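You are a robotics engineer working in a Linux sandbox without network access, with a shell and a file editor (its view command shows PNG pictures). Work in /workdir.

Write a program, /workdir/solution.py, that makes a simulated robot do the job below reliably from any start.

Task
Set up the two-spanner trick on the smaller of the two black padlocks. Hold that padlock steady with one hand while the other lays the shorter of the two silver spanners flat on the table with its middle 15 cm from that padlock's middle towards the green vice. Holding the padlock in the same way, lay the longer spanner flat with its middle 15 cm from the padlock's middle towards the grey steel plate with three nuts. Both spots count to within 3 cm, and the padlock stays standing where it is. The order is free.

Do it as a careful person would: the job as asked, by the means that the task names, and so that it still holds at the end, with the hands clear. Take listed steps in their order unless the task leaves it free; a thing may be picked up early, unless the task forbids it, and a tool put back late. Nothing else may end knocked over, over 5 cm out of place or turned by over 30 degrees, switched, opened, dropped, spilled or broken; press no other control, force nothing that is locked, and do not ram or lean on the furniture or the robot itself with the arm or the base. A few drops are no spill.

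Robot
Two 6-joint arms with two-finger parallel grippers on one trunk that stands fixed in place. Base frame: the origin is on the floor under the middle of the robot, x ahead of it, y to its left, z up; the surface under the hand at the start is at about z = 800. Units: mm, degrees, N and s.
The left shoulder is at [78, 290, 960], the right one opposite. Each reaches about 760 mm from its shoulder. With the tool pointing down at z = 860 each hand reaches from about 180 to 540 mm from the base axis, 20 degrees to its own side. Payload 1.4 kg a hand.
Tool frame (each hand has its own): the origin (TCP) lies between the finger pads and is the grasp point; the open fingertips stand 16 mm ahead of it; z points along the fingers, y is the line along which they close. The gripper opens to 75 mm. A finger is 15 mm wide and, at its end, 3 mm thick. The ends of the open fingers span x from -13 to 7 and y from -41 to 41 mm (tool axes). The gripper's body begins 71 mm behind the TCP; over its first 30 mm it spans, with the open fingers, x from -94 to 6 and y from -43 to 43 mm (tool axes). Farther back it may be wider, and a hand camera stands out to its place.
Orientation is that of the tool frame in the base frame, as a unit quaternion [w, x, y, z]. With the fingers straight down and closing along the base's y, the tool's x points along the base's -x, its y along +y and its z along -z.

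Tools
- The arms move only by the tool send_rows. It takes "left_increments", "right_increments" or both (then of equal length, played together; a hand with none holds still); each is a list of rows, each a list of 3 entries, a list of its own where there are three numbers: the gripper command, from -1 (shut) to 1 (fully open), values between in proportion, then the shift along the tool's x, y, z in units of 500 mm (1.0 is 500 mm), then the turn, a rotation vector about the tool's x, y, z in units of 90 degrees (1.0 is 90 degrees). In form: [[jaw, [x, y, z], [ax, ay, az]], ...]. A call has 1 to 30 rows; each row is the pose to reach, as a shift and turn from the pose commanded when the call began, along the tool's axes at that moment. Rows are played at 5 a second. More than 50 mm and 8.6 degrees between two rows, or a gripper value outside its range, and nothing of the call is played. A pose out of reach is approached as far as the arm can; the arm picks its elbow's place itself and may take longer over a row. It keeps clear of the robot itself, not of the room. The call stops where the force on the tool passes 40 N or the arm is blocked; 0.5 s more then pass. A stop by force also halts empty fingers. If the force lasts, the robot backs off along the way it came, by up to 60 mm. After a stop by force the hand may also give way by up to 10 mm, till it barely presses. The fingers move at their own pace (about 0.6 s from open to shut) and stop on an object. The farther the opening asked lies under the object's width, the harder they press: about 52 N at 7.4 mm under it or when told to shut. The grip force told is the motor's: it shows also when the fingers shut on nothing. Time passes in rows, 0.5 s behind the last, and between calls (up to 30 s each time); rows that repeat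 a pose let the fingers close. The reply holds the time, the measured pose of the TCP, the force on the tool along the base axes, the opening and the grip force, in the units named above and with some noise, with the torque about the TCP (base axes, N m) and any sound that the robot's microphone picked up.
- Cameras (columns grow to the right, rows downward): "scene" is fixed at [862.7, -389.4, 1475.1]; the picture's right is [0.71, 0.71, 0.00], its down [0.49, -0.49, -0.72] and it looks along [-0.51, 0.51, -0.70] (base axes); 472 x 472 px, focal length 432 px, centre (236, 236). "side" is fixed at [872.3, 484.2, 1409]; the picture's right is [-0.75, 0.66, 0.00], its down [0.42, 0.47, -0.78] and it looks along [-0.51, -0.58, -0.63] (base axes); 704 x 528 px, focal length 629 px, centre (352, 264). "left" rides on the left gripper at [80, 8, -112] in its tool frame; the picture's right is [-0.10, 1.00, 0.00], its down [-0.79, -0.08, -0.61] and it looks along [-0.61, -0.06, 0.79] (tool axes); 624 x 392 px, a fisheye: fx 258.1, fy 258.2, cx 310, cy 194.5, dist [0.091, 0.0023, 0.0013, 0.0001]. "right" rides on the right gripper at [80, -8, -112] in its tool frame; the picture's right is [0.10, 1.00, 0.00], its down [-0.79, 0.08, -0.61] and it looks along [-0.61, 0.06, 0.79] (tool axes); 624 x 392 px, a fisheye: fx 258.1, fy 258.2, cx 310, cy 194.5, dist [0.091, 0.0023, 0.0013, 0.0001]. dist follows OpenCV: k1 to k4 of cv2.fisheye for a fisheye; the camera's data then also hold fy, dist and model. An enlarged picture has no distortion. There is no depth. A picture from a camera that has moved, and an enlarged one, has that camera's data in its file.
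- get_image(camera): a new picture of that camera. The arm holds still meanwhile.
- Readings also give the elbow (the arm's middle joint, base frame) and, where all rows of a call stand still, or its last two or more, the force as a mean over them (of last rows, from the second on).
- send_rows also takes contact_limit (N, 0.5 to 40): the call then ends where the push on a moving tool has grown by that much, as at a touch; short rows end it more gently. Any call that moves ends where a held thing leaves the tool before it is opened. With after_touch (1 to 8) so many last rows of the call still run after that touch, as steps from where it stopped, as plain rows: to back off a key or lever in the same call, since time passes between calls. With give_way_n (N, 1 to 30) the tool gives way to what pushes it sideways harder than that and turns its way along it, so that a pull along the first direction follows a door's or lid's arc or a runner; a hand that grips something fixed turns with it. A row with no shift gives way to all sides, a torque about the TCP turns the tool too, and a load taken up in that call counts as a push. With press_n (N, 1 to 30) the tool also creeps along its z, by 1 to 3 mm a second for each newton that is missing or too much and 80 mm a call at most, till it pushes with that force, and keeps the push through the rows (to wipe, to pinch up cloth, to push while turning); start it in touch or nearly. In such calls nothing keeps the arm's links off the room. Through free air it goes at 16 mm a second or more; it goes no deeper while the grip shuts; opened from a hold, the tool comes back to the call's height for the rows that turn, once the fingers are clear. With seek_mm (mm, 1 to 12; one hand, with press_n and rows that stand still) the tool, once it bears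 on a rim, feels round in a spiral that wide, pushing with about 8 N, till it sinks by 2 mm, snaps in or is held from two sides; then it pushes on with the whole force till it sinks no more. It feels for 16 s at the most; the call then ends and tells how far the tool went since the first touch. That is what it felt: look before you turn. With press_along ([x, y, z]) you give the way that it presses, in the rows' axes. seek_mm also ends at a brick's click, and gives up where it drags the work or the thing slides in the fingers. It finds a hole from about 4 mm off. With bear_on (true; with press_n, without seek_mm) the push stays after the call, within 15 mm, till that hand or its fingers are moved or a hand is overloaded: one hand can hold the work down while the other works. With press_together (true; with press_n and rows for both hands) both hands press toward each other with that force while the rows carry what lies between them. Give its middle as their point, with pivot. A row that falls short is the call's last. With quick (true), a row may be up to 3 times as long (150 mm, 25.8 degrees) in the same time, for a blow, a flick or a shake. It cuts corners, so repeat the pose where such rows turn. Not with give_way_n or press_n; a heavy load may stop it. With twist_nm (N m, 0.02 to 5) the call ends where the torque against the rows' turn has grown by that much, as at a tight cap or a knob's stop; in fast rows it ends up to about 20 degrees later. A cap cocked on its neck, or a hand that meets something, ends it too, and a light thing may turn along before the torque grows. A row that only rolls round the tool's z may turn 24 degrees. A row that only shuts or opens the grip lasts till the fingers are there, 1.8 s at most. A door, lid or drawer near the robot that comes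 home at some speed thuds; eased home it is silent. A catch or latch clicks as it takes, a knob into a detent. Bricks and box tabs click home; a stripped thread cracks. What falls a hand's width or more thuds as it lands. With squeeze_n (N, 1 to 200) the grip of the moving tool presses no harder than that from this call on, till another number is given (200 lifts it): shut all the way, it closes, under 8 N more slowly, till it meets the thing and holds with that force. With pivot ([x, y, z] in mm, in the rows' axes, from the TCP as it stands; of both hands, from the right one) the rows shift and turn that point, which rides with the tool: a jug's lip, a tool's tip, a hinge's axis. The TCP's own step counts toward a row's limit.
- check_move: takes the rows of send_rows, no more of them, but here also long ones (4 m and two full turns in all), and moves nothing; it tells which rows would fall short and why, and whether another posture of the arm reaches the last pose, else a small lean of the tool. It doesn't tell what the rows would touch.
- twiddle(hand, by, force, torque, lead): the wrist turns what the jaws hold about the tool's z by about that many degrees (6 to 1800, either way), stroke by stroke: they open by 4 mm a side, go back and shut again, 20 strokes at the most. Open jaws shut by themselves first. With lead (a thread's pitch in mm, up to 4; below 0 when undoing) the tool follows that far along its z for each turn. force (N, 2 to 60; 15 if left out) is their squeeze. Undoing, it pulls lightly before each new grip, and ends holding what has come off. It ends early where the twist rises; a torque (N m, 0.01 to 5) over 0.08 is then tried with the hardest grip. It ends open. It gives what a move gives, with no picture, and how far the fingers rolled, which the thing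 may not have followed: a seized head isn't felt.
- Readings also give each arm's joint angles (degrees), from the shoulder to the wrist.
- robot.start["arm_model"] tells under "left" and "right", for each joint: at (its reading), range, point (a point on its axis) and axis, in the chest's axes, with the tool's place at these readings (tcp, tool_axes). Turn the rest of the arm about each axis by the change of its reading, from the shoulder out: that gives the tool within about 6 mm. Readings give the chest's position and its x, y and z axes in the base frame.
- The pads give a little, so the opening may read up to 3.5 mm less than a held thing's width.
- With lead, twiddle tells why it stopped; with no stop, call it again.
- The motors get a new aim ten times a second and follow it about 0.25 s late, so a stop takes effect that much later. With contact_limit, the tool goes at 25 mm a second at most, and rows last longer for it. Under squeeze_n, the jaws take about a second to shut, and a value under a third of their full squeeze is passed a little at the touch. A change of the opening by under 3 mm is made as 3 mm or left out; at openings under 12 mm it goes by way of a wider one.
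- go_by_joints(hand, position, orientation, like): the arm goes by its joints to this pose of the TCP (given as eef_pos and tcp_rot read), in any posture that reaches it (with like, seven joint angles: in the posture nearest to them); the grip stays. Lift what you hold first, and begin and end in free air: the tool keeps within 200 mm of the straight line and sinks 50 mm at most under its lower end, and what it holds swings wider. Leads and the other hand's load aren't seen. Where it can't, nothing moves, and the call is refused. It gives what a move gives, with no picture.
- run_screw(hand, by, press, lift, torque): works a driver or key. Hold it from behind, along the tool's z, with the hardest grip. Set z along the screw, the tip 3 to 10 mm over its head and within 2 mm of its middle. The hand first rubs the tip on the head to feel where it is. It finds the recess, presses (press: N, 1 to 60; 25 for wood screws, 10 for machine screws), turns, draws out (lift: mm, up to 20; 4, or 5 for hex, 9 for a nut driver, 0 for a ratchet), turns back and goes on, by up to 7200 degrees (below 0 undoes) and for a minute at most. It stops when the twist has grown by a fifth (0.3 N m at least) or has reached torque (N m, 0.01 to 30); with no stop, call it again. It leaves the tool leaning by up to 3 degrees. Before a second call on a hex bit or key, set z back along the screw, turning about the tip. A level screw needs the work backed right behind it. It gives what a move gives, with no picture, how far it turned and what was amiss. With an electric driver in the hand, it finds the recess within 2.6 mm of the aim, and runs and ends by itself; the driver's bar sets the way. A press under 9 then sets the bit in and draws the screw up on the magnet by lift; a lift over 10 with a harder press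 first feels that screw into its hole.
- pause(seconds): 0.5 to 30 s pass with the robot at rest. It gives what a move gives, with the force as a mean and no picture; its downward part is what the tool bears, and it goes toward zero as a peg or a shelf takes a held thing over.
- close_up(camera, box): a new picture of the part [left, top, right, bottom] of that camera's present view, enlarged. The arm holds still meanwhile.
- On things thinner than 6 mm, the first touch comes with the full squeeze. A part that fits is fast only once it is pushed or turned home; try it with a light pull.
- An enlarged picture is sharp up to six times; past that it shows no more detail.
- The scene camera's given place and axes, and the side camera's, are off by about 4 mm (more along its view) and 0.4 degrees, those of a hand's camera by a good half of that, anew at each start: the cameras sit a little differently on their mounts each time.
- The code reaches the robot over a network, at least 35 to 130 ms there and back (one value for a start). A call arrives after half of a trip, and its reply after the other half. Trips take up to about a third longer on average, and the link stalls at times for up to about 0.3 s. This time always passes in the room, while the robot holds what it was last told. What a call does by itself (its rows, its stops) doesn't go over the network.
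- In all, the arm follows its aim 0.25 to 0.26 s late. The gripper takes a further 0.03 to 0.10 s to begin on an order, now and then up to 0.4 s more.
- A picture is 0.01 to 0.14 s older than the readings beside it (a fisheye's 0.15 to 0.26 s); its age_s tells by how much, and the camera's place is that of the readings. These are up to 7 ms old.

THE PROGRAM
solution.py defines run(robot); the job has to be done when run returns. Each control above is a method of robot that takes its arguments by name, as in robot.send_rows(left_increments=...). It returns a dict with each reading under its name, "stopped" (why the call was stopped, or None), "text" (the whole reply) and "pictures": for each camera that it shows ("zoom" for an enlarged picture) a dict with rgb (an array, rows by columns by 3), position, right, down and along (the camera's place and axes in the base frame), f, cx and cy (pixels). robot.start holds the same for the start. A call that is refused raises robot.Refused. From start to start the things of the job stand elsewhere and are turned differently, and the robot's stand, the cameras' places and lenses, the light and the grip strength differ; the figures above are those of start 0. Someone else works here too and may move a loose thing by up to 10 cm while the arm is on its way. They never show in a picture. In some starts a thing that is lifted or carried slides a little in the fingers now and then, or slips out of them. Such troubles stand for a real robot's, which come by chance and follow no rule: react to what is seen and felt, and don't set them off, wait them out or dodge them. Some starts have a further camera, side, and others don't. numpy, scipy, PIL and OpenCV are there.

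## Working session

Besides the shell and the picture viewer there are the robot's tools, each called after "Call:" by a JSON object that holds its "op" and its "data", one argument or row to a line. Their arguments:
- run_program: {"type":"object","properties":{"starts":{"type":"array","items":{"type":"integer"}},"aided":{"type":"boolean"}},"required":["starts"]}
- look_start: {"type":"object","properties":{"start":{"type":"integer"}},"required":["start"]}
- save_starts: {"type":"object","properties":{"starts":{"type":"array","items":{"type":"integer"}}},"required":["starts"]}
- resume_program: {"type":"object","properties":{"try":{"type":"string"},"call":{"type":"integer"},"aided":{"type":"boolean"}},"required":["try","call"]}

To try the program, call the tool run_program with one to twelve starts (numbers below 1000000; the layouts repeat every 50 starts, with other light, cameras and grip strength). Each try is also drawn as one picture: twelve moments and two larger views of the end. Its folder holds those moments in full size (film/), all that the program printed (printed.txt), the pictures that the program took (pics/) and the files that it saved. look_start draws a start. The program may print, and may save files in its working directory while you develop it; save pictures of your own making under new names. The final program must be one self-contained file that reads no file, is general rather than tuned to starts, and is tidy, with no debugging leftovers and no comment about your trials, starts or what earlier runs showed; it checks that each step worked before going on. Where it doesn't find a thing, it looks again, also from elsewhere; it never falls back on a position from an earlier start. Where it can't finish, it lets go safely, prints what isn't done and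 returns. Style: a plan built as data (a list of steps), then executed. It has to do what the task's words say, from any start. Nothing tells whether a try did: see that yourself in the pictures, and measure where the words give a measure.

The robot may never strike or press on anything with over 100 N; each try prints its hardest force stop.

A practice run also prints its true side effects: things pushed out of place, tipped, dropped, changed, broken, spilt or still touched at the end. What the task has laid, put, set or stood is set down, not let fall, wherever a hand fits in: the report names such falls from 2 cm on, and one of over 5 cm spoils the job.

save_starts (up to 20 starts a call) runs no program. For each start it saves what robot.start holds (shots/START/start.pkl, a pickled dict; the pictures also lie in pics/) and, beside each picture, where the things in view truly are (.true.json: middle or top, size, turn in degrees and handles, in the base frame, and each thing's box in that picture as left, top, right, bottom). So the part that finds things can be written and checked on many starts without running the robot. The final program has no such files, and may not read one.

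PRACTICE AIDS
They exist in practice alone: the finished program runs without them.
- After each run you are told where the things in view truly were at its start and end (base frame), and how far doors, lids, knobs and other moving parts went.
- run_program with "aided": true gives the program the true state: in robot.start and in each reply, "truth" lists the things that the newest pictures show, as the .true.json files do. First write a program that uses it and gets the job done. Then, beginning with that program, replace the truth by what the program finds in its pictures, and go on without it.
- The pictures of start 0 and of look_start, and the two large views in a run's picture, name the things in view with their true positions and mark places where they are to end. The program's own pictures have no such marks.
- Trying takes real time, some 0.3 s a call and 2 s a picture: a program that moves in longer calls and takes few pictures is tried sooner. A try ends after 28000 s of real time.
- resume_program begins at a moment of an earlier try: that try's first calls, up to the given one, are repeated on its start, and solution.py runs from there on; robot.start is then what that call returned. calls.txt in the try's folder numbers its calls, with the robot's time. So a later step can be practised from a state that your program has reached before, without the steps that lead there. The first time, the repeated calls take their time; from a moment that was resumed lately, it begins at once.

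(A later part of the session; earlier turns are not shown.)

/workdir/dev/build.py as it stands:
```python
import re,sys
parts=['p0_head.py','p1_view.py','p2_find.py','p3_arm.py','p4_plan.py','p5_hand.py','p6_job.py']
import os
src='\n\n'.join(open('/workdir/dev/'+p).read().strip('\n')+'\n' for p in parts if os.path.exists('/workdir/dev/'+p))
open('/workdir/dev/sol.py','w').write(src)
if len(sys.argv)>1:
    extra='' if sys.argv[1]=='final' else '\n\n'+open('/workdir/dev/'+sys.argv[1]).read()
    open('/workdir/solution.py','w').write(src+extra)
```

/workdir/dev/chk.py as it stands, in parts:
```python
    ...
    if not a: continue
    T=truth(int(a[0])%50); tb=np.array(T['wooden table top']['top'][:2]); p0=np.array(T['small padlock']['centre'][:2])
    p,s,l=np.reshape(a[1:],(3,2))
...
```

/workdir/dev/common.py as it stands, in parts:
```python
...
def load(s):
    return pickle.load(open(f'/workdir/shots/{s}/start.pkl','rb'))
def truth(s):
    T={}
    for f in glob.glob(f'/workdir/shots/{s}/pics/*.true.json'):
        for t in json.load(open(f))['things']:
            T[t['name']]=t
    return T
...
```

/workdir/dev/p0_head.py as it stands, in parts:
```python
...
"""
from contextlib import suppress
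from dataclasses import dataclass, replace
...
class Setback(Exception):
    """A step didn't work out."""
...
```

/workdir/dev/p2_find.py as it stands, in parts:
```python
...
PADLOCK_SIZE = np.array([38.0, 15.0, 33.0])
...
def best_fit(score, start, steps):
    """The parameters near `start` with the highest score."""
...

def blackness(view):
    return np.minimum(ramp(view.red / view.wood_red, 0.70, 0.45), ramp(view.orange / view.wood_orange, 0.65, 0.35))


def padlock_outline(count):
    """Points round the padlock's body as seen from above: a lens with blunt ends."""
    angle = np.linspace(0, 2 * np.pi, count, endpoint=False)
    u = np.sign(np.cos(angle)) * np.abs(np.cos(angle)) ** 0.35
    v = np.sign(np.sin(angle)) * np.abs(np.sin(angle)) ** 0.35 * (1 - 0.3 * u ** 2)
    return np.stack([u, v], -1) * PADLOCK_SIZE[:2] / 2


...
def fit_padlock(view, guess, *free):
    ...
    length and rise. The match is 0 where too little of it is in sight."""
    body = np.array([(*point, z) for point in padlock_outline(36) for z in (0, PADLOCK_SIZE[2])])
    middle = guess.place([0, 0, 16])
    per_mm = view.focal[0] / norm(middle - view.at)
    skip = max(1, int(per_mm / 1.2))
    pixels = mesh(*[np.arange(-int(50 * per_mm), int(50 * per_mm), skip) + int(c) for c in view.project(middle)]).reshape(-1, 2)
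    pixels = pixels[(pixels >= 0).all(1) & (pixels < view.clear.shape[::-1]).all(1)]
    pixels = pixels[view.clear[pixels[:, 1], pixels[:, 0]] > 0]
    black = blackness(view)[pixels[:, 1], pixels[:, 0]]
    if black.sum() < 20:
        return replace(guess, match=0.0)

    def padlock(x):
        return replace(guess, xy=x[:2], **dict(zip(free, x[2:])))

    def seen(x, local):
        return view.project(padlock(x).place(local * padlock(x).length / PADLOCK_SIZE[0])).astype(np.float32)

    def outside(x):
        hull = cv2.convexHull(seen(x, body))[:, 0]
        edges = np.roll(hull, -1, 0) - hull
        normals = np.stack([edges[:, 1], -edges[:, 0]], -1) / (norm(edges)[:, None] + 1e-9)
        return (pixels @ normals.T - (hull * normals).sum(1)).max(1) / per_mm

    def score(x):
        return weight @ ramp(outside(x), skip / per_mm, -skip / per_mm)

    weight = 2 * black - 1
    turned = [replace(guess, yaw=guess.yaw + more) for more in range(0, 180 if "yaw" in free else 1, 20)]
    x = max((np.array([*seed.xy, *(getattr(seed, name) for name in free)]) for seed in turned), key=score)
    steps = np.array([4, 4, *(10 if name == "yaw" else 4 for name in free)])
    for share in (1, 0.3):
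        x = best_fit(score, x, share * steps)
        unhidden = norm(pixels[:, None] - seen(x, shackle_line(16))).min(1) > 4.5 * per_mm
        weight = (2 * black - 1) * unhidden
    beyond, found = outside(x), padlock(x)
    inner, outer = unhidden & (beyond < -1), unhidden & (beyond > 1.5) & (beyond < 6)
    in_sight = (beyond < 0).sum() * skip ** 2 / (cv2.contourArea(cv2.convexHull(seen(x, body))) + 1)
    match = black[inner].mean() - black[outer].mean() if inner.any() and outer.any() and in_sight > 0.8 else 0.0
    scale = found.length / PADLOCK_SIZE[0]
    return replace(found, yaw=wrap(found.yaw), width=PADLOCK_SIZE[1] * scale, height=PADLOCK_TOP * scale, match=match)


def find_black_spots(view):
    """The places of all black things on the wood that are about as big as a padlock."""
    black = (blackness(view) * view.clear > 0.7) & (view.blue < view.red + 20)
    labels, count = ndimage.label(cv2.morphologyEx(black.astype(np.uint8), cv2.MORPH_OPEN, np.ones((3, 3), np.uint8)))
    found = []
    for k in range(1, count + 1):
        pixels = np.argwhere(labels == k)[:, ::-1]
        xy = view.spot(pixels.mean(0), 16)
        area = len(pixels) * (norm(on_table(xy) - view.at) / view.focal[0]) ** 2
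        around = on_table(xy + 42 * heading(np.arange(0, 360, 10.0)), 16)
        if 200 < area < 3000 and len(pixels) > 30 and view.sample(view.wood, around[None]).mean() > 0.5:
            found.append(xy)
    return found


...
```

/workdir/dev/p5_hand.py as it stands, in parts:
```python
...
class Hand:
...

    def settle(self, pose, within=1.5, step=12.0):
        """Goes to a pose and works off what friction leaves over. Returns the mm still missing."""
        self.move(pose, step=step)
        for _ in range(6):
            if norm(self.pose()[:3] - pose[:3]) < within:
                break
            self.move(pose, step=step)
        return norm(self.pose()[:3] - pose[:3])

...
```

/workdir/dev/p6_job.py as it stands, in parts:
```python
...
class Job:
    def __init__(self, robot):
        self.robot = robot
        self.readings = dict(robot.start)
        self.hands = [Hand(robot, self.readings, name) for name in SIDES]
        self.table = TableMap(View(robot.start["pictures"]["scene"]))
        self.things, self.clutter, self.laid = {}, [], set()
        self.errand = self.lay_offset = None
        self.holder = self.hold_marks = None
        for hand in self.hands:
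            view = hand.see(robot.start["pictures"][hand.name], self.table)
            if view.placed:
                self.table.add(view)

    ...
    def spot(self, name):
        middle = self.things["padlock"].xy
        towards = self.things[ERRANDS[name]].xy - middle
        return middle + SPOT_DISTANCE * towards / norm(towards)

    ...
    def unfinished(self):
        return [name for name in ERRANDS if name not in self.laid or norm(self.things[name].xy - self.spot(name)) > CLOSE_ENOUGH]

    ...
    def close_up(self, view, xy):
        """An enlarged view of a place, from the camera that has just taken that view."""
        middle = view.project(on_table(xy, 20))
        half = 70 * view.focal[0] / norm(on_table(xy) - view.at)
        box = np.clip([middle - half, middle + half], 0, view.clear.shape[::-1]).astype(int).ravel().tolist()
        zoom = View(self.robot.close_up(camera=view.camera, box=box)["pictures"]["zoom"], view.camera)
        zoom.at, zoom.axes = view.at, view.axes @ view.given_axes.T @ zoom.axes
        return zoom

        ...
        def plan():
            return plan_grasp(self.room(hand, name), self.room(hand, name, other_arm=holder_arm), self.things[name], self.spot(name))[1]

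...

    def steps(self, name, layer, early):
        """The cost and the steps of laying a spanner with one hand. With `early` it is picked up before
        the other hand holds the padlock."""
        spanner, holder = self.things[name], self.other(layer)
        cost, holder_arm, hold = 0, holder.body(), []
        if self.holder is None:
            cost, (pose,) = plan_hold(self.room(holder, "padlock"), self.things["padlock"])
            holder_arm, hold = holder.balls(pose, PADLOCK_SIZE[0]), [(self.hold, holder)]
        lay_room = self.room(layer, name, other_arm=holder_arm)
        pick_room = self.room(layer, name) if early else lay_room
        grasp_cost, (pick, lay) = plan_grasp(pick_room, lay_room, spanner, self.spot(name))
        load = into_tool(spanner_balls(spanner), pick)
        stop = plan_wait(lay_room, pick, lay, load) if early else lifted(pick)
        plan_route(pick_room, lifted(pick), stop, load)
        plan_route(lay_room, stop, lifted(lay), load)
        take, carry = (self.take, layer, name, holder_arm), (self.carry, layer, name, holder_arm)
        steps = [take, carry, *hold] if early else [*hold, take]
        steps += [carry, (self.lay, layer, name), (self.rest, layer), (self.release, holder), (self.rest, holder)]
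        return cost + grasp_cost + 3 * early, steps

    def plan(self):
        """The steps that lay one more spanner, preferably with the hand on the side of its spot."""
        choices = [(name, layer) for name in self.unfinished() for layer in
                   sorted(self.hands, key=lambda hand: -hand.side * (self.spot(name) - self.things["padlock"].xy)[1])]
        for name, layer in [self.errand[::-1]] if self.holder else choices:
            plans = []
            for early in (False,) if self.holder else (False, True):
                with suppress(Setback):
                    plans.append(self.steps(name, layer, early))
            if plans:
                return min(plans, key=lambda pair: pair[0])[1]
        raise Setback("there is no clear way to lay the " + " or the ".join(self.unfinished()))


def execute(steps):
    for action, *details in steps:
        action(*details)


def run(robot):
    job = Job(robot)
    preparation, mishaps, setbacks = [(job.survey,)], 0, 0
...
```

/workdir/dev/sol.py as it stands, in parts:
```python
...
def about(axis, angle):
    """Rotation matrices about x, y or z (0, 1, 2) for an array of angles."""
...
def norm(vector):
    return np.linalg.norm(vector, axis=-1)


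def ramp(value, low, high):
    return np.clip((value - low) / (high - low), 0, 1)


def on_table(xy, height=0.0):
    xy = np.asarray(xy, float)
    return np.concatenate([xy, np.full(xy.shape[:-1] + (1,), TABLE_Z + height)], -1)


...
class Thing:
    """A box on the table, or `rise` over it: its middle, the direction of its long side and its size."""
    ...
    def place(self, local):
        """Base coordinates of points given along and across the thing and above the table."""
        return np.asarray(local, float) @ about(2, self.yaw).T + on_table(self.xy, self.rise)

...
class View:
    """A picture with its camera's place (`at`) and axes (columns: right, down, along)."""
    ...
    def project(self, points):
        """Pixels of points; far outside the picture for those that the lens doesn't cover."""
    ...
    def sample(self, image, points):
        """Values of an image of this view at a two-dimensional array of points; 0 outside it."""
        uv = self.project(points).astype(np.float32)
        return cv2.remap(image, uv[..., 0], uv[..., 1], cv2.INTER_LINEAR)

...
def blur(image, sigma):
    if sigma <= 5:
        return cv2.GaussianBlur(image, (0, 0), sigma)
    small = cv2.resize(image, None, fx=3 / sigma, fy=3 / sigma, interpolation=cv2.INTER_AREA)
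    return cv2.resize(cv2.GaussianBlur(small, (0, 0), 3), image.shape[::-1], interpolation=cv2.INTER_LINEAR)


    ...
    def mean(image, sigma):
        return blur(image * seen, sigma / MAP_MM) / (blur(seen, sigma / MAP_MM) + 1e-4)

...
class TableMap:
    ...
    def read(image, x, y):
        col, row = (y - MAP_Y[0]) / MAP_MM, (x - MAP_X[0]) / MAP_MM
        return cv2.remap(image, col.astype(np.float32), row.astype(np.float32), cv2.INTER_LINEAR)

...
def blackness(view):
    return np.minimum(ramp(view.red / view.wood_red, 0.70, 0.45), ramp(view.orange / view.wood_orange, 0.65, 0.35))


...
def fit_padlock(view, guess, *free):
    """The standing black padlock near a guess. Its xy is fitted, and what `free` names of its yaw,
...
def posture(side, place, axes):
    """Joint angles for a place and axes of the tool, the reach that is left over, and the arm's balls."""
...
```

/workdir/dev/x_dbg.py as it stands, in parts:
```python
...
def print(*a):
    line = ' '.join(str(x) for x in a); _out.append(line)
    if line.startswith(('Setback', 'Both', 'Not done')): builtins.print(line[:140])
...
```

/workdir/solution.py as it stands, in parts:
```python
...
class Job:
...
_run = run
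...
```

View /workdir/dev/o.jpg

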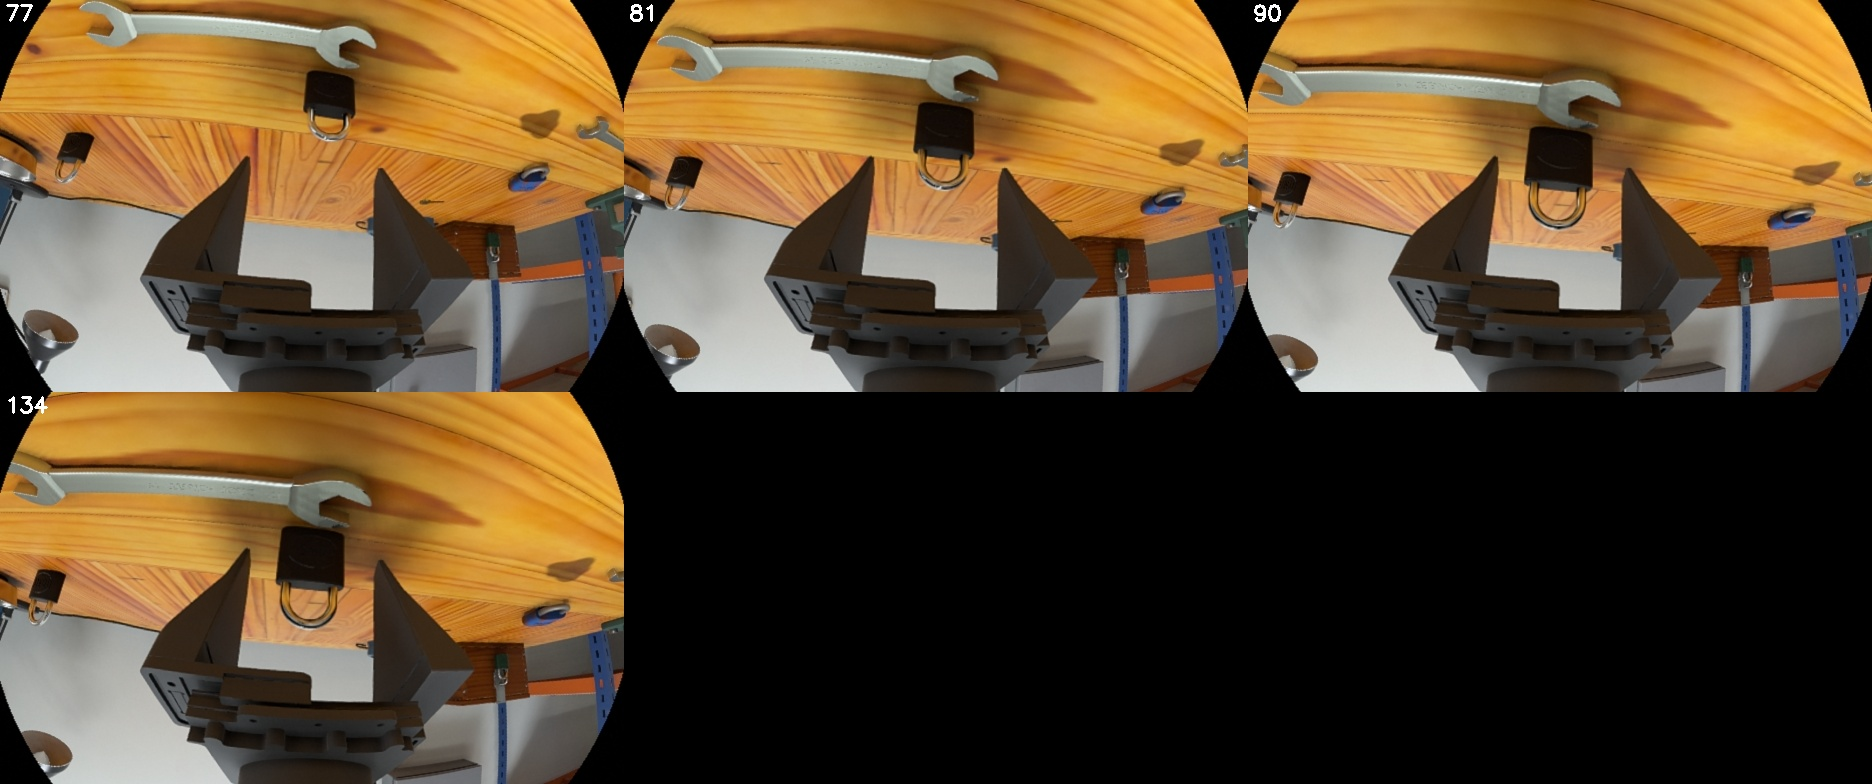

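```bash
cd /workdir/dev && cat > t_a.py <<'E'
import pickle
from sol import *
np.set_printoptions(precision=1,suppress=True,linewidth=200)
L=pickle.load(open('/workdir/runs/014_start107/log.pkl','rb'))
for i in range(61,69):
    n,kw,r=L[i]
    if 'left_eef_pos' not in r: continue
    w,x,y,z=r['left_tcp_rot']; A=Rotation.from_quat([x,y,z,w]).as_matrix()
    print(i,r['left_joint angles'],'reach',posture(1,np.array(r['left_eef_pos']),A)[1].round(1),[np.array(k[1])*500 for k in kw.get('left_increments',[])][-1:], r['left_torque'])
print(L[66][2]['text'][-700:])
L=pickle.load(open('/workdir/runs/014_start105/log.pkl','rb'))
ims=[]
for i in (77,81,90,435):
    v=View(list(L[i][2]['pictures'].values())[0]); print(v.wood_red,v.wood_orange)
    c=lambda a: cv2.resize(a[50:230,220:400],(450,450),interpolation=cv2.INTER_NEAREST)
    ims.append(np.vstack([c(v.rgb[...,::-1]),c(np.dstack([(255*blackness(v)).astype(np.uint8)]*3))]))
    if i==90: print(v.red[120:140:2,270:360:5].round()); print(v.orange[120:140:4,270:360:5].round())
cv2.imwrite('o.jpg',np.hstack(ims))
E
python3 t_a.py
```

```text
61 [33.4, 38.8, 0.0, 91.7, 17.0, 72.2, -22.7] reach 114.4 [array([-19.9,  53.1,  24.2])] [0.0, -0.01, -0.06]
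62 [33.2, 49.4, 0.0, 73.0, 22.5, 79.8, -11.1] reach 66.5 [array([-35.5,  41.2,  24.4])] [-0.04, -0.01, 0.0]
63 [33.2, 67.9, 0.0, 37.0, 39.4, 88.0, -0.4] reach 10.1 [array([-43.9,  29.6,  29.1])] [0.0, 0.01, -0.03]
64 [33.2, 67.9, 0.0, 37.0, 39.4, 88.0, -0.4] reach 10.0 [] [-0.02, 0.01, 0.0]
66 [33.2, 67.1, 0.0, 43.3, 32.5, 88.0, -0.4] reach 17.0 [array([ 4.3, -0.2,  9.7])] [-0.04, -0.05, -0.01]
67 [33.2, 67.0, 0.0, 43.9, 31.0, 88.0, -0.4] reach 17.4 [array([0., 0., 0.])] [0.14, 0.12, 0.0]
68 [33.0, 66.9, 0.0, 44.2, 30.3, 88.5, -0.6] reach 18.1 [array([0., 0., 0.])] [0.02, 0.1, 0.0]
0.4]
left_elbow: [280.0, 156.0, 1062.9]
right_eef_pos: [571.8, -210.1, 826.0]
right_tcp_rot: [0.182, 0.02, 0.983, 0.002]
right_force: [-1.2, -0.6, 0.3]
right_torque: [-0.01, -0.04, 0.01]
right_finger_gap: 37.7
right_gripper_force: 8.8
right_joint angles: [10.2, 52.3, 0.0, 64.1, 43.0, 93.8, 11.8]
right_elbow: [284.9, -258.9, 1121.0]
left joints allow a turn about the tool's z of: [120.0, -120.0]
chest position: [-0.2, 0.0, 960.1]
chest axes: [[1.0, 0.0, 0.0001], [0.0, 1.0, 0.0], [-0.0001, 0.0, 1.0]]
stops so far: 1, the hardest at 40 N
stopped in row 2 (left hand): the force on the tool passed its limit at 40 N (the readings are from after the stop); the commanded pose is now the measured one
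202.53618 143.92224
204.88702 139.79654
210.32611 138.08606
[[124. 119. 113. 105.  95.  89.  86.  89.  95.  95.  92.  85.  86.  79.  89.  87.  96. 108.]
 [129. 124. 116. 101.  87.  78.  79.  73.  91.  90.  81.  81.  82.  83.  82.  89.  97. 109.]
 [130. 126. 116. 102.  87.  78.  76.  73.  69.  85.  77.  77.  75.  67.  53.  99.  99. 111.]
 [124. 125. 113.  87.  56.  48.  54.  67.  71.  68.  71.  77.  69.  38.  46.  66. 104. 112.]
 [119. 119. 105.  28.  15.  13.  16.  21.  33.  51.  60.  63.  57.  48.  60.  73.  98. 110.]
 [139. 133. 116.  19.  14.  12.  12.  11.  12.  14.  22.  35.  51.  63.  69.  78.  96. 109.]
 [136. 134. 117.  19.  16.  15.  13.  13.  12.  11.  11.  12.  16.  33.  68.  83.  94. 108.]
 [134. 130. 112.  20.  18.  16.  15.  15.  13.  13.  12.  12.  12.  13.  31.  87. 102. 115.]
 [138. 130. 105.  21.  19.  17.  19.  18.  18.  17.  15.  14.  12.  14.  16.  78. 102. 123.]
 [141. 136. 103.  22.  19.  20.  18.  18.  17.  17.  18.  18.  15.  15.  16.  69.  92. 117.]]
[[91. 90. 87. 84. 79. 78. 75. 33.  5.  4.  3.  3.  7. 27. 59. 67. 70. 75.]
 [92. 92. 86. 79. 69. 66. 68. 68. 51. 19.  5.  3.  3.  2.  4. 20. 58. 76.]
 [86. 88. 76. 26. 14. 12. 16. 20. 31. 41. 41. 33. 27. 28. 33. 41. 67. 78.]
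 [96. 95. 76. 15. 11. 10.  9.  9.  8.  9.  9. 10. 15. 29. 50. 60. 66. 76.]
 [96. 94. 71. 16. 14. 12. 11. 11. 10. 10.  8.  9.  9. 12. 16. 54. 69. 83.]]
210.64844 138.18823
```

View /workdir/dev/o.jpg

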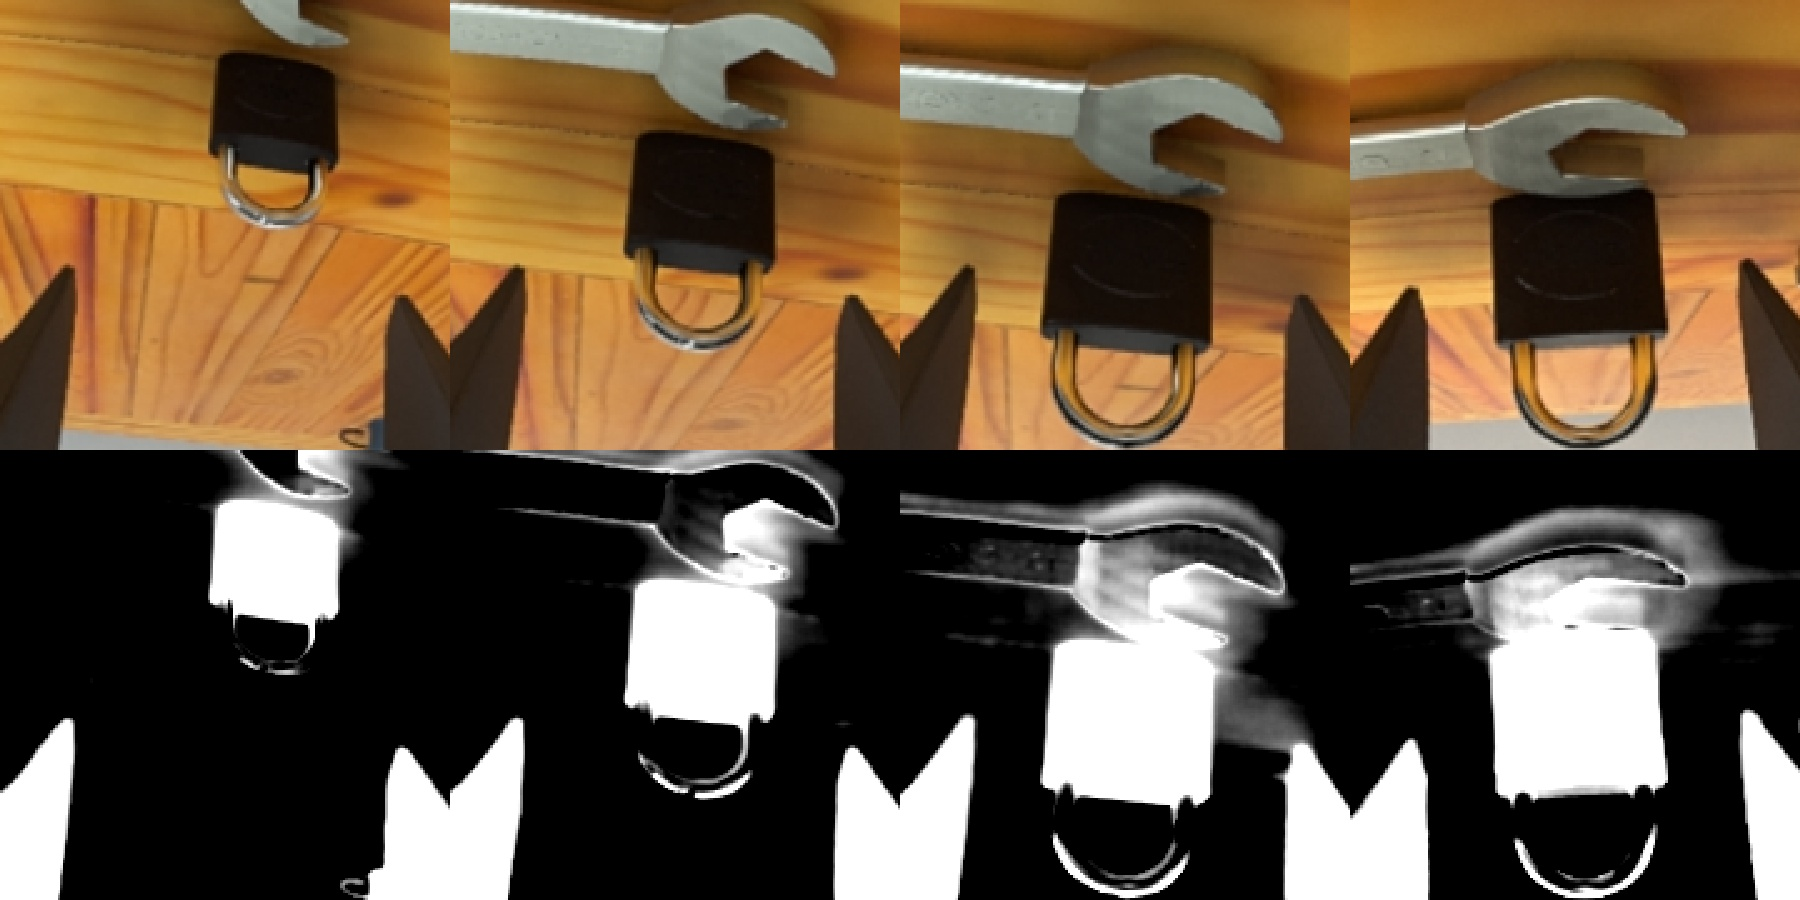

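```bash
cd /workdir/dev && mkdir -p sights && cat > replay.py <<'E'
"""Replays a logged run with its own solution and stores the arguments of the fits."""
import sys,pickle,importlib.util,os,io,contextlib
import numpy as np
class Refused(Exception): pass
class Fake:
    Refused=Refused
    def __init__(s,L): s.L=L; s.i=0; s.start=L[0][2]
    def __getattr__(s,name):
        def call(**kw):
            if s.i+1>=len(s.L) or s.L[s.i+1][0]!=name: raise KeyboardInterrupt
            s.i+=1; return s.L[s.i][2]
        return call
for run in sys.argv[1:]:
    spec=importlib.util.spec_from_file_location('m',f'/workdir/runs/{run}/solution.py'); m=importlib.util.module_from_spec(spec); sys.modules['m']=m; spec.loader.exec_module(m)
    L=pickle.load(open(f'/workdir/runs/{run}/log.pkl','rb')); R=Fake(L); out=[]
    def hook(name):
        f=getattr(m,name)
        def g(view,guess,*a,**k):
            r=f(view,guess,*a,**k)
            if not k and (not out or out[-1][1]!=R.i): out.append((name,R.i,view.at,view.axes,np.packbits(view.clear>0),vars(guess),a,vars(r)))
            return r
        setattr(m,name,g)
    hook('fit_padlock'); hook('fit_spanner')
    m.Job.steps_=m.Job.steps
    R.log=[0]
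    try:
        with contextlib.redirect_stdout(io.StringIO()): m._run(R)
    except KeyboardInterrupt: pass
    pickle.dump(out,open(f'sights/{run}.pkl','wb')); print(run,R.i,len(L),len(out),flush=True)
E
ls ../runs | grep "^01[34]" > all.txt; export OMP_NUM_THREADS=1; (timeout 560 python3 replay.py $(sed -n 1~2p all.txt) & timeout 560 python3 replay.py $(sed -n 2~2p all.txt); wait)
```

```text
013_start68 173 174 33
013_start75 167 168 29
013_start82 145 146 22
013_start96 161 162 31
014_start102 172 173 37
014_start106 150 151 26
014_start108 159 160 28
014_start116 25 179 7
014_start105 453 454 122
014_start119 203 204 32
014_start131 137 138 23
014_start107 204 205 34
```

```bash
cd /workdir/dev && cat > t_black.py <<'E'
import pickle,glob,sys,os
import sol
from sol import *
np.set_printoptions(precision=1,suppress=True,linewidth=200)
if not os.path.exists('pad_set.pkl'):
    S=[]
    for f in sorted(glob.glob('sights/*.pkl')):
        run=os.path.basename(f)[:-4]; L=pickle.load(open(f'../runs/{run}/log.pkl','rb')); nz=0
        for name,i,at,axes,clear,guess,free,res in pickle.load(open(f,'rb')):
            if name!='fit_padlock': continue
            zoom=L[i][0]=='close_up'
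            if zoom and i>45: continue
            if '105' in run and 190<i<400: continue
            S.append((run[9:],i,zoom,list(L[i][2]['pictures'].values())[0],at,axes,clear,guess,free))
    pickle.dump(S,open('pad_set.pkl','wb'))
S=pickle.load(open('pad_set.pkl','rb'))
def views():
    for run,i,zoom,pic,at,axes,clear,guess,free in S:
        v=View(pic); v.at,v.axes=at,axes; v.clear=np.unpackbits(clear)[:v.clear.size].reshape(v.clear.shape).astype(np.float32)
        yield run,i,zoom,v,Thing(**guess),free
if __name__=='__main__':
    rows={'zoom':[],'false':[],'hover':[],'close':[]}
    for run,i,zoom,v,g,free in views():
        f=fit_padlock(v,g,*free); err=norm(on_table(g.xy)-on_table(f.xy,f.rise))
        k=('zoom' if f.match>0.85 and 33<f.length<50 else 'false') if zoom else 'close' if 'rise' in free else 'hover'
        rows[k].append((int(run),i,err,f.length,f.match,f.rise))
    for k,a in rows.items():
        a=np.array(a); print(k,len(a),'err',np.percentile(a[:,2],[50,90,100]),'match',np.percentile(a[:,4],[0,10,50,100]).round(2).tolist())
        if k=='zoom': print('  lengths',np.sort(a[:,3]))
        if k=='hover': print('  lengths',np.percentile(a[:,3],[0,10,50,90,100]))
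        if k=='close': print('  rise',np.percentile(a[:,5],[0,10,50,90,100])); print(a[np.argsort(-a[:,2])[:6]].round(2).tolist())
        if k=='false': print(a[np.argsort(-a[:,4])[:3]].round(2).tolist())
E
python3 build.py; time python3 t_black.py
```

```text
zoom 24 err [ 6.3  9.3 10.9] match [0.92, 0.97, 0.98, 1.0]
  lengths [37.1 37.2 37.5 37.6 37.6 37.9 38.  38.1 38.1 38.1 38.4 38.5 43.8 43.9 44.2 44.4 44.6 44.7 44.7 44.7 44.8 45.  45.3 45.6]
false 59 err [ 19.   37.1 113.5] match [0.0, 0.0, 0.56, 0.84]
[[96.0, 25.0, 19.02, 67.55, 0.84, 0.0], [102.0, 37.0, 17.34, 43.83, 0.74, 0.0], [102.0, 24.0, 20.22, 43.98, 0.74, 0.0]]
hover 26 err [1.3 2.2 3.5] match [0.84, 0.84, 0.97, 1.0]
  lengths [36.2 36.7 38.1 38.5 39. ]
close 55 err [ 1.4  4.2 20.1] match [0.57, 0.81, 0.96, 1.0]
  rise [-6.  -1.2  0.2  1.6  7.6]
[[105.0, 182.0, 20.12, 38.24, 0.65, 7.56], [105.0, 41.0, 18.06, 38.16, 0.66, 5.89], [105.0, 134.0, 16.72, 38.23, 0.68, 5.45], [105.0, 90.0, 13.77, 38.29, 0.7, 5.23], [105.0, 435.0, 8.57, 37.68, 0.57, -6.04], [107.0, 164.0, 4.42, 37.12, 0.94, -1.38]]
real	2m2.805s
user	3m59.622s
sys	0m1.132s
```

```bash
cd /workdir/dev && python3 - <<'E'
def sub(f,a,b):
    s=open(f).read(); assert s.count(a)==1,(f,a,s.count(a)); open(f,'w').write(s.replace(a,b))
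sub('p2_find.py','''def blackness(view):
    return np.minimum(ramp(view.red / view.wood_red, 0.70, 0.45), ramp(view.orange / view.wood_orange, 0.65, 0.35))
''','''def blackness(view, shadow_size=None):
    """How black each pixel is beside the wood; with a size in pixels, beside the wood that near it."""
    red, orange, light = view.red / view.wood_red, view.orange / view.wood_orange, 1.0
    if shadow_size:
        wood = (view.woody * ramp(red, 0.25, 0.4)).astype(np.float32)
        light = np.clip((blur(red * wood, shadow_size) + 1e-3) / (blur(wood, shadow_size) + 1e-3), 0.4, 1)
    return np.minimum(ramp(red / light, 0.70, 0.45), ramp(orange / light, 0.65, 0.35))
''')
sub('p2_find.py','black = blackness(view)[pixels','black = blackness(view, 5 * per_mm)[pixels')
E
python3 build.py; time OMP_NUM_THREADS=1 OPENBLAS_NUM_THREADS=1 python3 t_black.py
```

```text
zoom 16 err [7.4 8.7 9.3] match [0.87, 0.89, 0.93, 1.0]
  lengths [36.7 37.2 37.3 37.5 37.6 37.8 38.1 43.6 44.  44.3 44.3 44.3 44.4 44.4 44.6 44.9]
false 67 err [23.3 36.6 88. ] match [0.0, 0.0, 0.52, 0.9]
[[102.0, 40.0, 33.58, 64.68, 0.9, 0.0], [96.0, 25.0, 20.8, 66.75, 0.88, 0.0], [116.0, 14.0, 10.61, 43.24, 0.81, 0.0]]
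hover 26 err [1.  2.4 3.3] match [1.0, 1.0, 1.0, 1.0]
  lengths [35.  35.9 36.5 36.9 37.1]
close 55 err [ 5.5  8.8 12.4] match [0.98, 0.99, 1.0, 1.0]
  rise [-7.6 -4.4 -2.4  0.5  1.4]
[[75.0, 37.0, 12.44, 38.97, 1.0, -7.61], [107.0, 35.0, 11.8, 38.48, 1.0, -7.61], [107.0, 96.0, 10.87, 38.43, 1.0, -6.66], [106.0, 22.0, 9.74, 38.49, 1.0, -6.23], [105.0, 175.0, 9.09, 38.24, 1.0, -4.39], [75.0, 100.0, 8.82, 38.11, 1.0, -3.04]]
real	1m44.760s
user	1m40.059s
sys	0m4.664s
```

```bash
cd /workdir/dev && cat > t_b2.py <<'E'
from t_black import *
want={('75',37),('107',35),('106',22),('105',175),('105',435)}
ims=[]
for run,i,zoom,v,g,free in views():
    if (run,i) not in want: continue
    u,w=v.project(g.place([0,0,25])).astype(int); pm=v.focal[0]/norm(g.place([0,0,16])-v.at)
    c=lambda a: cv2.resize(np.ascontiguousarray(a[w-70:w+70,u-70:u+70]),(350,350),interpolation=cv2.INTER_NEAREST)
    G=lambda a: np.dstack([(255*a).astype(np.uint8)]*3)
    ims.append(np.vstack([c(v.rgb[...,::-1]),c(G(blackness(v))),c(G(blackness(v,5*pm)))]))
cv2.imwrite('o.jpg',np.hstack(ims))
E
python3 t_b2.py
```

```text
(no output)
```

View /workdir/dev/o.jpg

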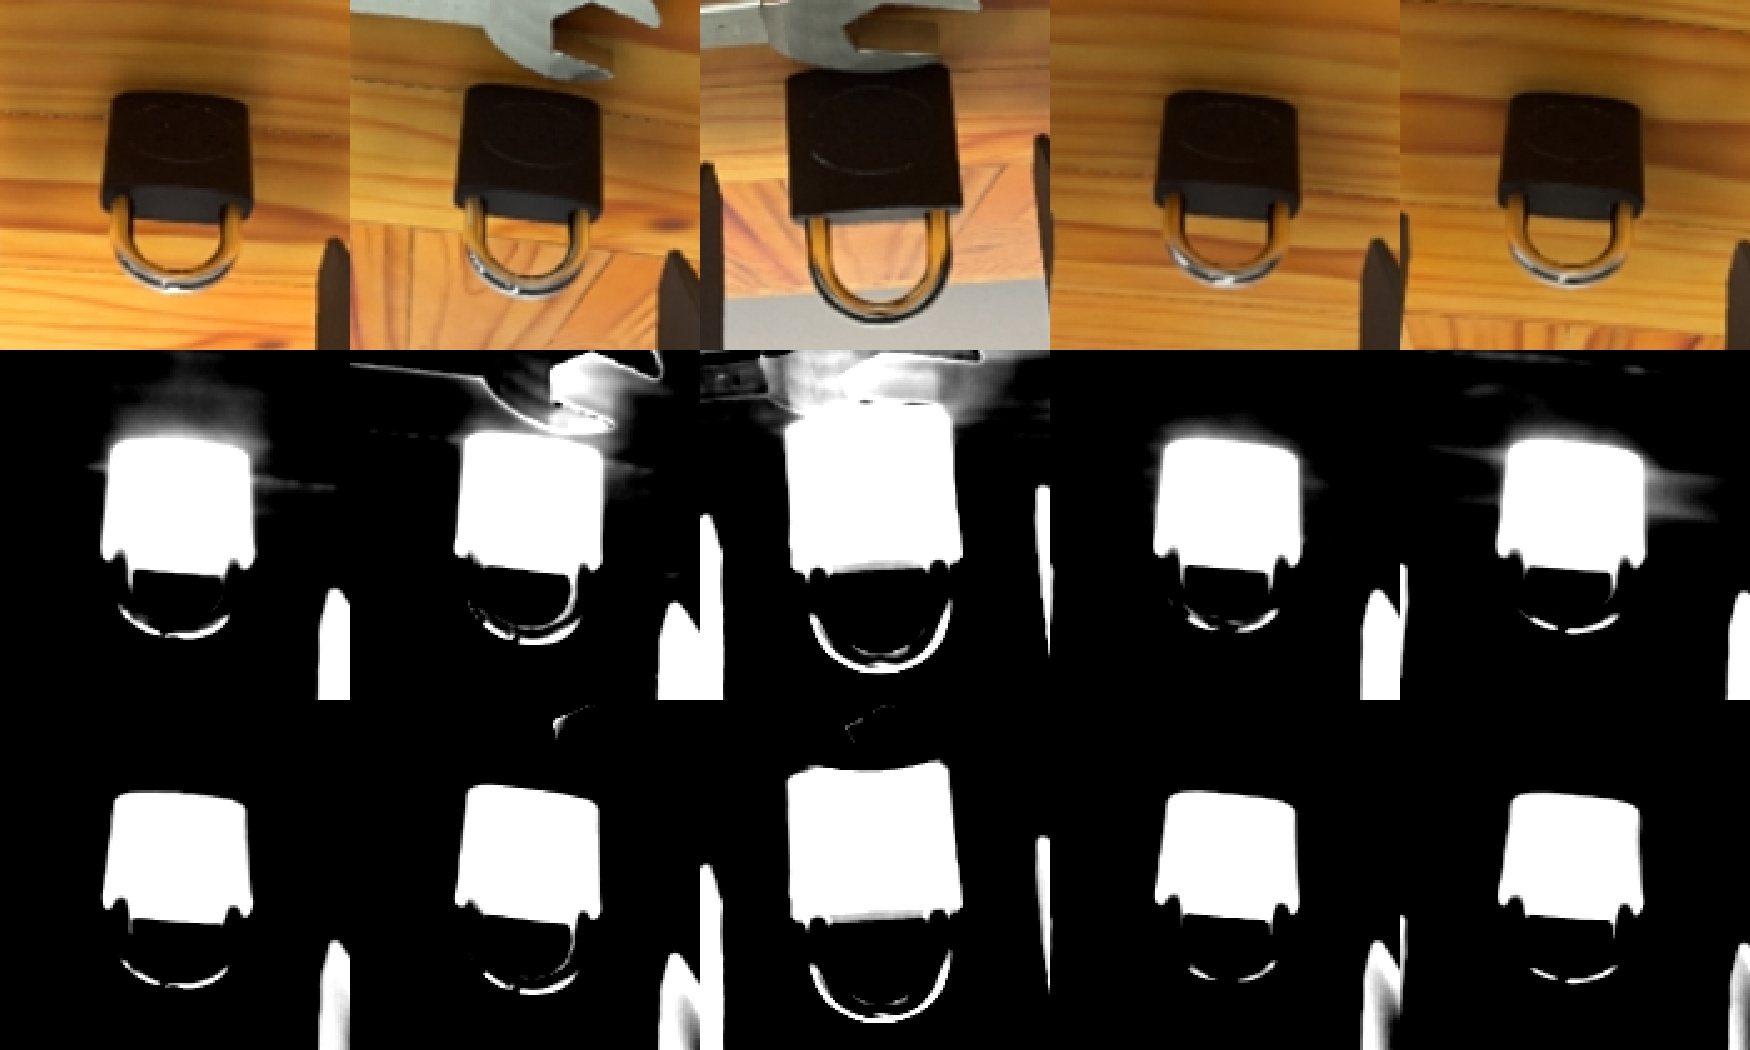

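```bash
cd /workdir/dev && cat > t_b3.py <<'E'
from t_black import *
from common import truth
print(truth(0)['small padlock'], truth(46).get('big padlock'))
V=[x for x in views() if not x[2]]
def run_all(size):
    sol.PADLOCK_SIZE[:]=size
    L=[];E=[];M=[];last=None
    for run,i,zoom,v,g,free in V[:int(sys.argv[1])]:
        if 'rise' not in free:
            f=fit_padlock(v,g,*free); L.append(f.length); last=(run,f,g)
        elif last and last[0]==run:
            f=fit_padlock(v,replace(g,length=last[1].length),*free); E.append([*(f.xy-g.xy)@about(2,0)[:2,:2],f.rise])
    E=np.array(E); print(size,'L %.1f sd %.2f'%(np.mean(L),np.std(L)),'close mean',E.mean(0),'sd',E.std(0),flush=True)
for size in eval(sys.argv[2]): run_all(size)
E
export OMP_NUM_THREADS=1 OPENBLAS_NUM_THREADS=1; (python3 t_b3.py 45 "[(38,15,33),(38,14,32),(38,13,31)]" & python3 t_b3.py 45 "[(38,15,31),(38,13,33),(38,15,32)]" | tail -3; wait)
```

```text
{'name': 'small padlock', 'centre': [663.0, 42.0, 816.0], 'size': [38.0, 15.0, 33.0], 'yaw': -90.0, 'tilt': 0, 'foot_top_z': [800.0, 833.0], 'box': [261, 279, 282, 299]} None
(38, 15, 33) L 36.6 sd 0.30 close mean [-0.2 -0.1  1.6] sd [1.3 0.9 0.7]
(38, 14, 32) L 37.3 sd 0.31 close mean [ 0.3 -0.1  1.4] sd [1.2 0.9 0.8]
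(38, 15, 31) L 37.5 sd 0.30 close mean [ 0.5 -0.1  1.7] sd [1.2 0.9 0.8]
(38, 13, 33) L 37.1 sd 0.35 close mean [ 0.1 -0.1  1.1] sd [1.2 0.9 0.7]
(38, 15, 32) L 37.1 sd 0.28 close mean [ 0.1 -0.1  1.7] sd [1.2 0.9 0.8]
(38, 13, 31) L 38.0 sd 0.33 close mean [ 1.4 -0.1  0.7] sd [1.2 1.  0.8]
```

```bash
cd /workdir/dev && cat > t_b2.py <<'E'
from t_black import *
ims=[]
for run,i,zoom,v,g,free in views():
    if not zoom or len(ims)>=8: continue
    f=fit_padlock(v,g,*free)
    if not (0.74<f.match<0.88 and f.length<50): continue
    pm=v.focal[0]/norm(g.place([0,0,16])-v.at)
    c=lambda a: cv2.resize(np.ascontiguousarray(a[130:-130,130:-130]),(230,230))
    G=lambda a: np.dstack([(255*a).astype(np.uint8)]*3)
    im=np.vstack([c(v.rgb[...,::-1]),c(G(blackness(v))),c(G(blackness(v,5*pm)))]); cv2.putText(im,f'{run} {i} {f.match:.2f} {f.length:.0f}',(5,20),0,0.6,(255,255,255),2); ims.append(im)
cv2.imwrite('o.jpg',np.hstack(ims))
E
python3 t_b2.py
```

```text
(no output)
```

View /workdir/dev/o.jpg

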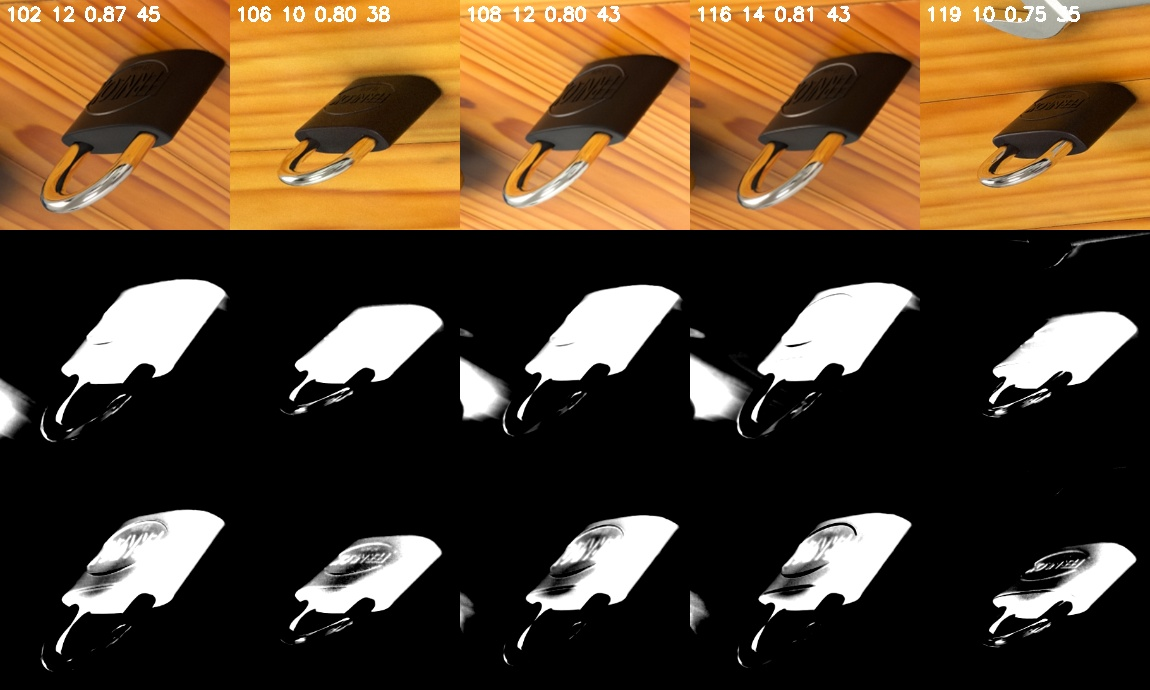

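```bash
cd /workdir/dev && python3 - <<'E'
def sub(f,a,b):
    s=open(f).read(); assert s.count(a)==1,(f,a,s.count(a)); open(f,'w').write(s.replace(a,b))
s=open('p2_find.py').read()
a=s.index('def blackness('); b=s.index('def padlock_outline')
s=s[:a]+'''def blackness(view, light=1.0):
    red, orange = view.red / view.wood_red / light, view.orange / view.wood_orange / light
    return np.minimum(ramp(red, 0.70, 0.45), ramp(orange, 0.65, 0.35))


def light_round(view, outline, reach):
    """For each pixel, the share of the usual light that falls on the nearby wood outside an outline."""
    red = view.red / view.wood_red
    wood = cv2.fillConvexPoly((view.woody * ramp(red, 0.25, 0.4)).astype(np.float32), outline.round().astype(np.int32), 0)
    return np.clip((blur(red * wood, reach) + 1e-3) / (blur(wood, reach) + 1e-3), 0.4, 1)


'''+s[b:]
open('p2_find.py','w').write(s)
sub('p2_find.py','black = blackness(view, 5 * per_mm)[pixels','black = blackness(view)[pixels')
sub('p2_find.py','''    def outside(x):
        hull = cv2.convexHull(seen(x, body))[:, 0]
''','''    def outline(x):
        return cv2.convexHull(seen(x, body))[:, 0]

    def outside(x):
        hull = outline(x)
''')
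sub('p2_find.py','''    for share in (1, 0.3):
        x = best_fit(score, x, share * steps)
''','''    for share in (1, 0.6, 0.3):
        x = best_fit(score, x, share * steps)
        black = blackness(view, light_round(view, outline(x), 5 * per_mm))[pixels[:, 1], pixels[:, 0]]
''')
sub('p2_find.py','cv2.contourArea(cv2.convexHull(seen(x, body)))','cv2.contourArea(outline(x))')
sub('p2_find.py','''        if 200 < area < 3000 and len(pixels) > 30 and view.sample(view.wood, around[None]).mean() > 0.5:
''','''        in_sight = len(pixels) > 30 and view.project(on_table(xy, 16)).min() > 0
        if in_sight and 200 < area < 3000 and view.sample(view.wood, around[None]).mean() > 0.5:
''')
sub('p6_job.py','''        middle = view.project(on_table(xy, 20))
        half = 70 * view.focal[0] / norm(on_table(xy) - view.at)
''','''        middle = view.project(on_table(xy, 16))
        half = max(70 * view.focal[0] / norm(on_table(xy) - view.at), 25)
''')
sub('p5_hand.py','within=1.5, step=12.0','within=1.5, step=7.0')
s=open('p6_job.py').read()
a=s.index('    def plan(self):'); b=s.index('def execute')
s=s[:a]+'''    def plan(self):
        """The steps that lay one more spanner: by the hand on the side of its spot if that can be done,
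        and rather in a new way than in one that was tried already."""
        if self.holder:
            return self.steps(*self.errand, early=False)[1]
        for name in sorted(self.unfinished(), key=lambda name: self.tries[name, False] + self.tries[name, True]):
            leftward = (self.spot(name) - self.things["padlock"].xy)[1]
            for layer in sorted(self.hands, key=lambda hand: -hand.side * leftward):
                plans = []
                for early in (False, True):
                    with suppress(Setback):
                        cost, steps = self.steps(layer, name, early)
                        plans.append((cost + 3 * early + 6 * self.tries[name, early], early, steps))
                if plans:
                    _, early, steps = min(plans)
                    self.tries[name, early] += 1
                    return steps
        raise Setback("there is no clear way to lay the " + " or the ".join(self.unfinished()))


'''+s[b:]
open('p6_job.py','w').write(s)
sub('p6_job.py','def steps(self, name, layer, early)','def steps(self, layer, name, early)')
sub('p6_job.py','return cost + grasp_cost + 3 * early, steps','return cost + grasp_cost, steps')
sub('p6_job.py','''        self.errand = self.lay_offset = None
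''','''        self.tries = Counter()
        self.errand = self.lay_offset = None
''')
sub('p0_head.py','from contextlib','from collections import Counter\nfrom contextlib')
E
python3 build.py; grep -n "steps(" t_plan.py; time OMP_NUM_THREADS=1 OPENBLAS_NUM_THREADS=1 python3 t_black.py & OMP_NUM_THREADS=1 OPENBLAS_NUM_THREADS=1 python3 t_b3.py 100 "[(38,15,33)]" | tail -1; wait
```

```text
(38, 15, 33) L 36.6 sd 0.43 close mean [-0.3 -0.2  1.5] sd [1.3 1.2 0.9]
zoom 23 err [ 7.4  8.8 10.5] match [0.85, 0.93, 0.98, 1.0]
  lengths [36.6 36.8 37.2 37.3 37.6 37.7 37.7 37.8 37.8 37.9 38.3 43.4 43.5 43.7 44.1 44.4 44.4 44.4 44.4 44.5 44.7 45.  45.2]
false 60 err [24.1 36.3 89.6] match [-0.1, 0.0, 0.57, 0.89]
[[96.0, 25.0, 20.79, 66.76, 0.89, 0.0], [131.0, 12.0, 3.96, 37.0, 0.79, 0.0], [105.0, 13.0, 26.24, 67.54, 0.67, 0.0]]
hover 26 err [1.  2.4 3.4] match [1.0, 1.0, 1.0, 1.0]
  lengths [35.2 36.1 36.6 37.1 37.2]
close 55 err [ 5.1  8.5 12.2] match [0.98, 0.99, 1.0, 1.0]
  rise [-7.4 -4.2 -2.   0.6  1.5]
[[75.0, 37.0, 12.18, 38.97, 1.0, -7.42], [107.0, 35.0, 11.55, 38.48, 1.0, -7.43], [107.0, 96.0, 10.52, 38.43, 1.0, -6.4], [106.0, 22.0, 9.46, 38.49, 1.0, -6.03], [105.0, 175.0, 8.66, 38.24, 1.0, -4.12], [75.0, 100.0, 8.49, 38.11, 1.0, -2.81]]
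real	2m47.254s
user	2m40.908s
sys	0m6.057s
```

```bash
cd /workdir/dev && cat > t_b2.py <<'E'
from t_black import *
ims=[]
for run,i,zoom,v,g,free in views():
    if not zoom or i>16: continue
    if v.sample(blackness(v).astype(np.float32),g.place([[[0,0,16]]]))[0,0]<0.5: continue
    f=fit_padlock(v,g,*free)
    if not (0.7<f.match<0.945 and f.length<50): continue
    pm=v.focal[0]/norm(g.place([0,0,16])-v.at)
    body=np.array([(*p,z) for p in padlock_outline(36) for z in (0,33)])*f.length/38
    hull=cv2.convexHull(v.project(f.place(body)).astype(np.float32))[:,0]
    c=lambda a: cv2.resize(np.ascontiguousarray(a[130:-130,130:-130]),(330,330))
    G=lambda a: np.dstack([(255*a).astype(np.uint8)]*3)
    rgb=v.rgb[...,::-1].copy(); cv2.polylines(rgb,[hull.round().astype(np.int32)],True,(0,255,0))
    im=np.vstack([c(rgb),c(G(blackness(v))),c(G(blackness(v,light_round(v,hull,5*pm))))]); cv2.putText(im,f'{run} {i} {f.match:.2f} {f.length:.0f} y{f.yaw:.0f}',(5,20),0,0.6,(255,255,255),2); ims.append(im)
cv2.imwrite('o.jpg',np.hstack(ims))
E
python3 t_b2.py
```

```text
(no output)
```

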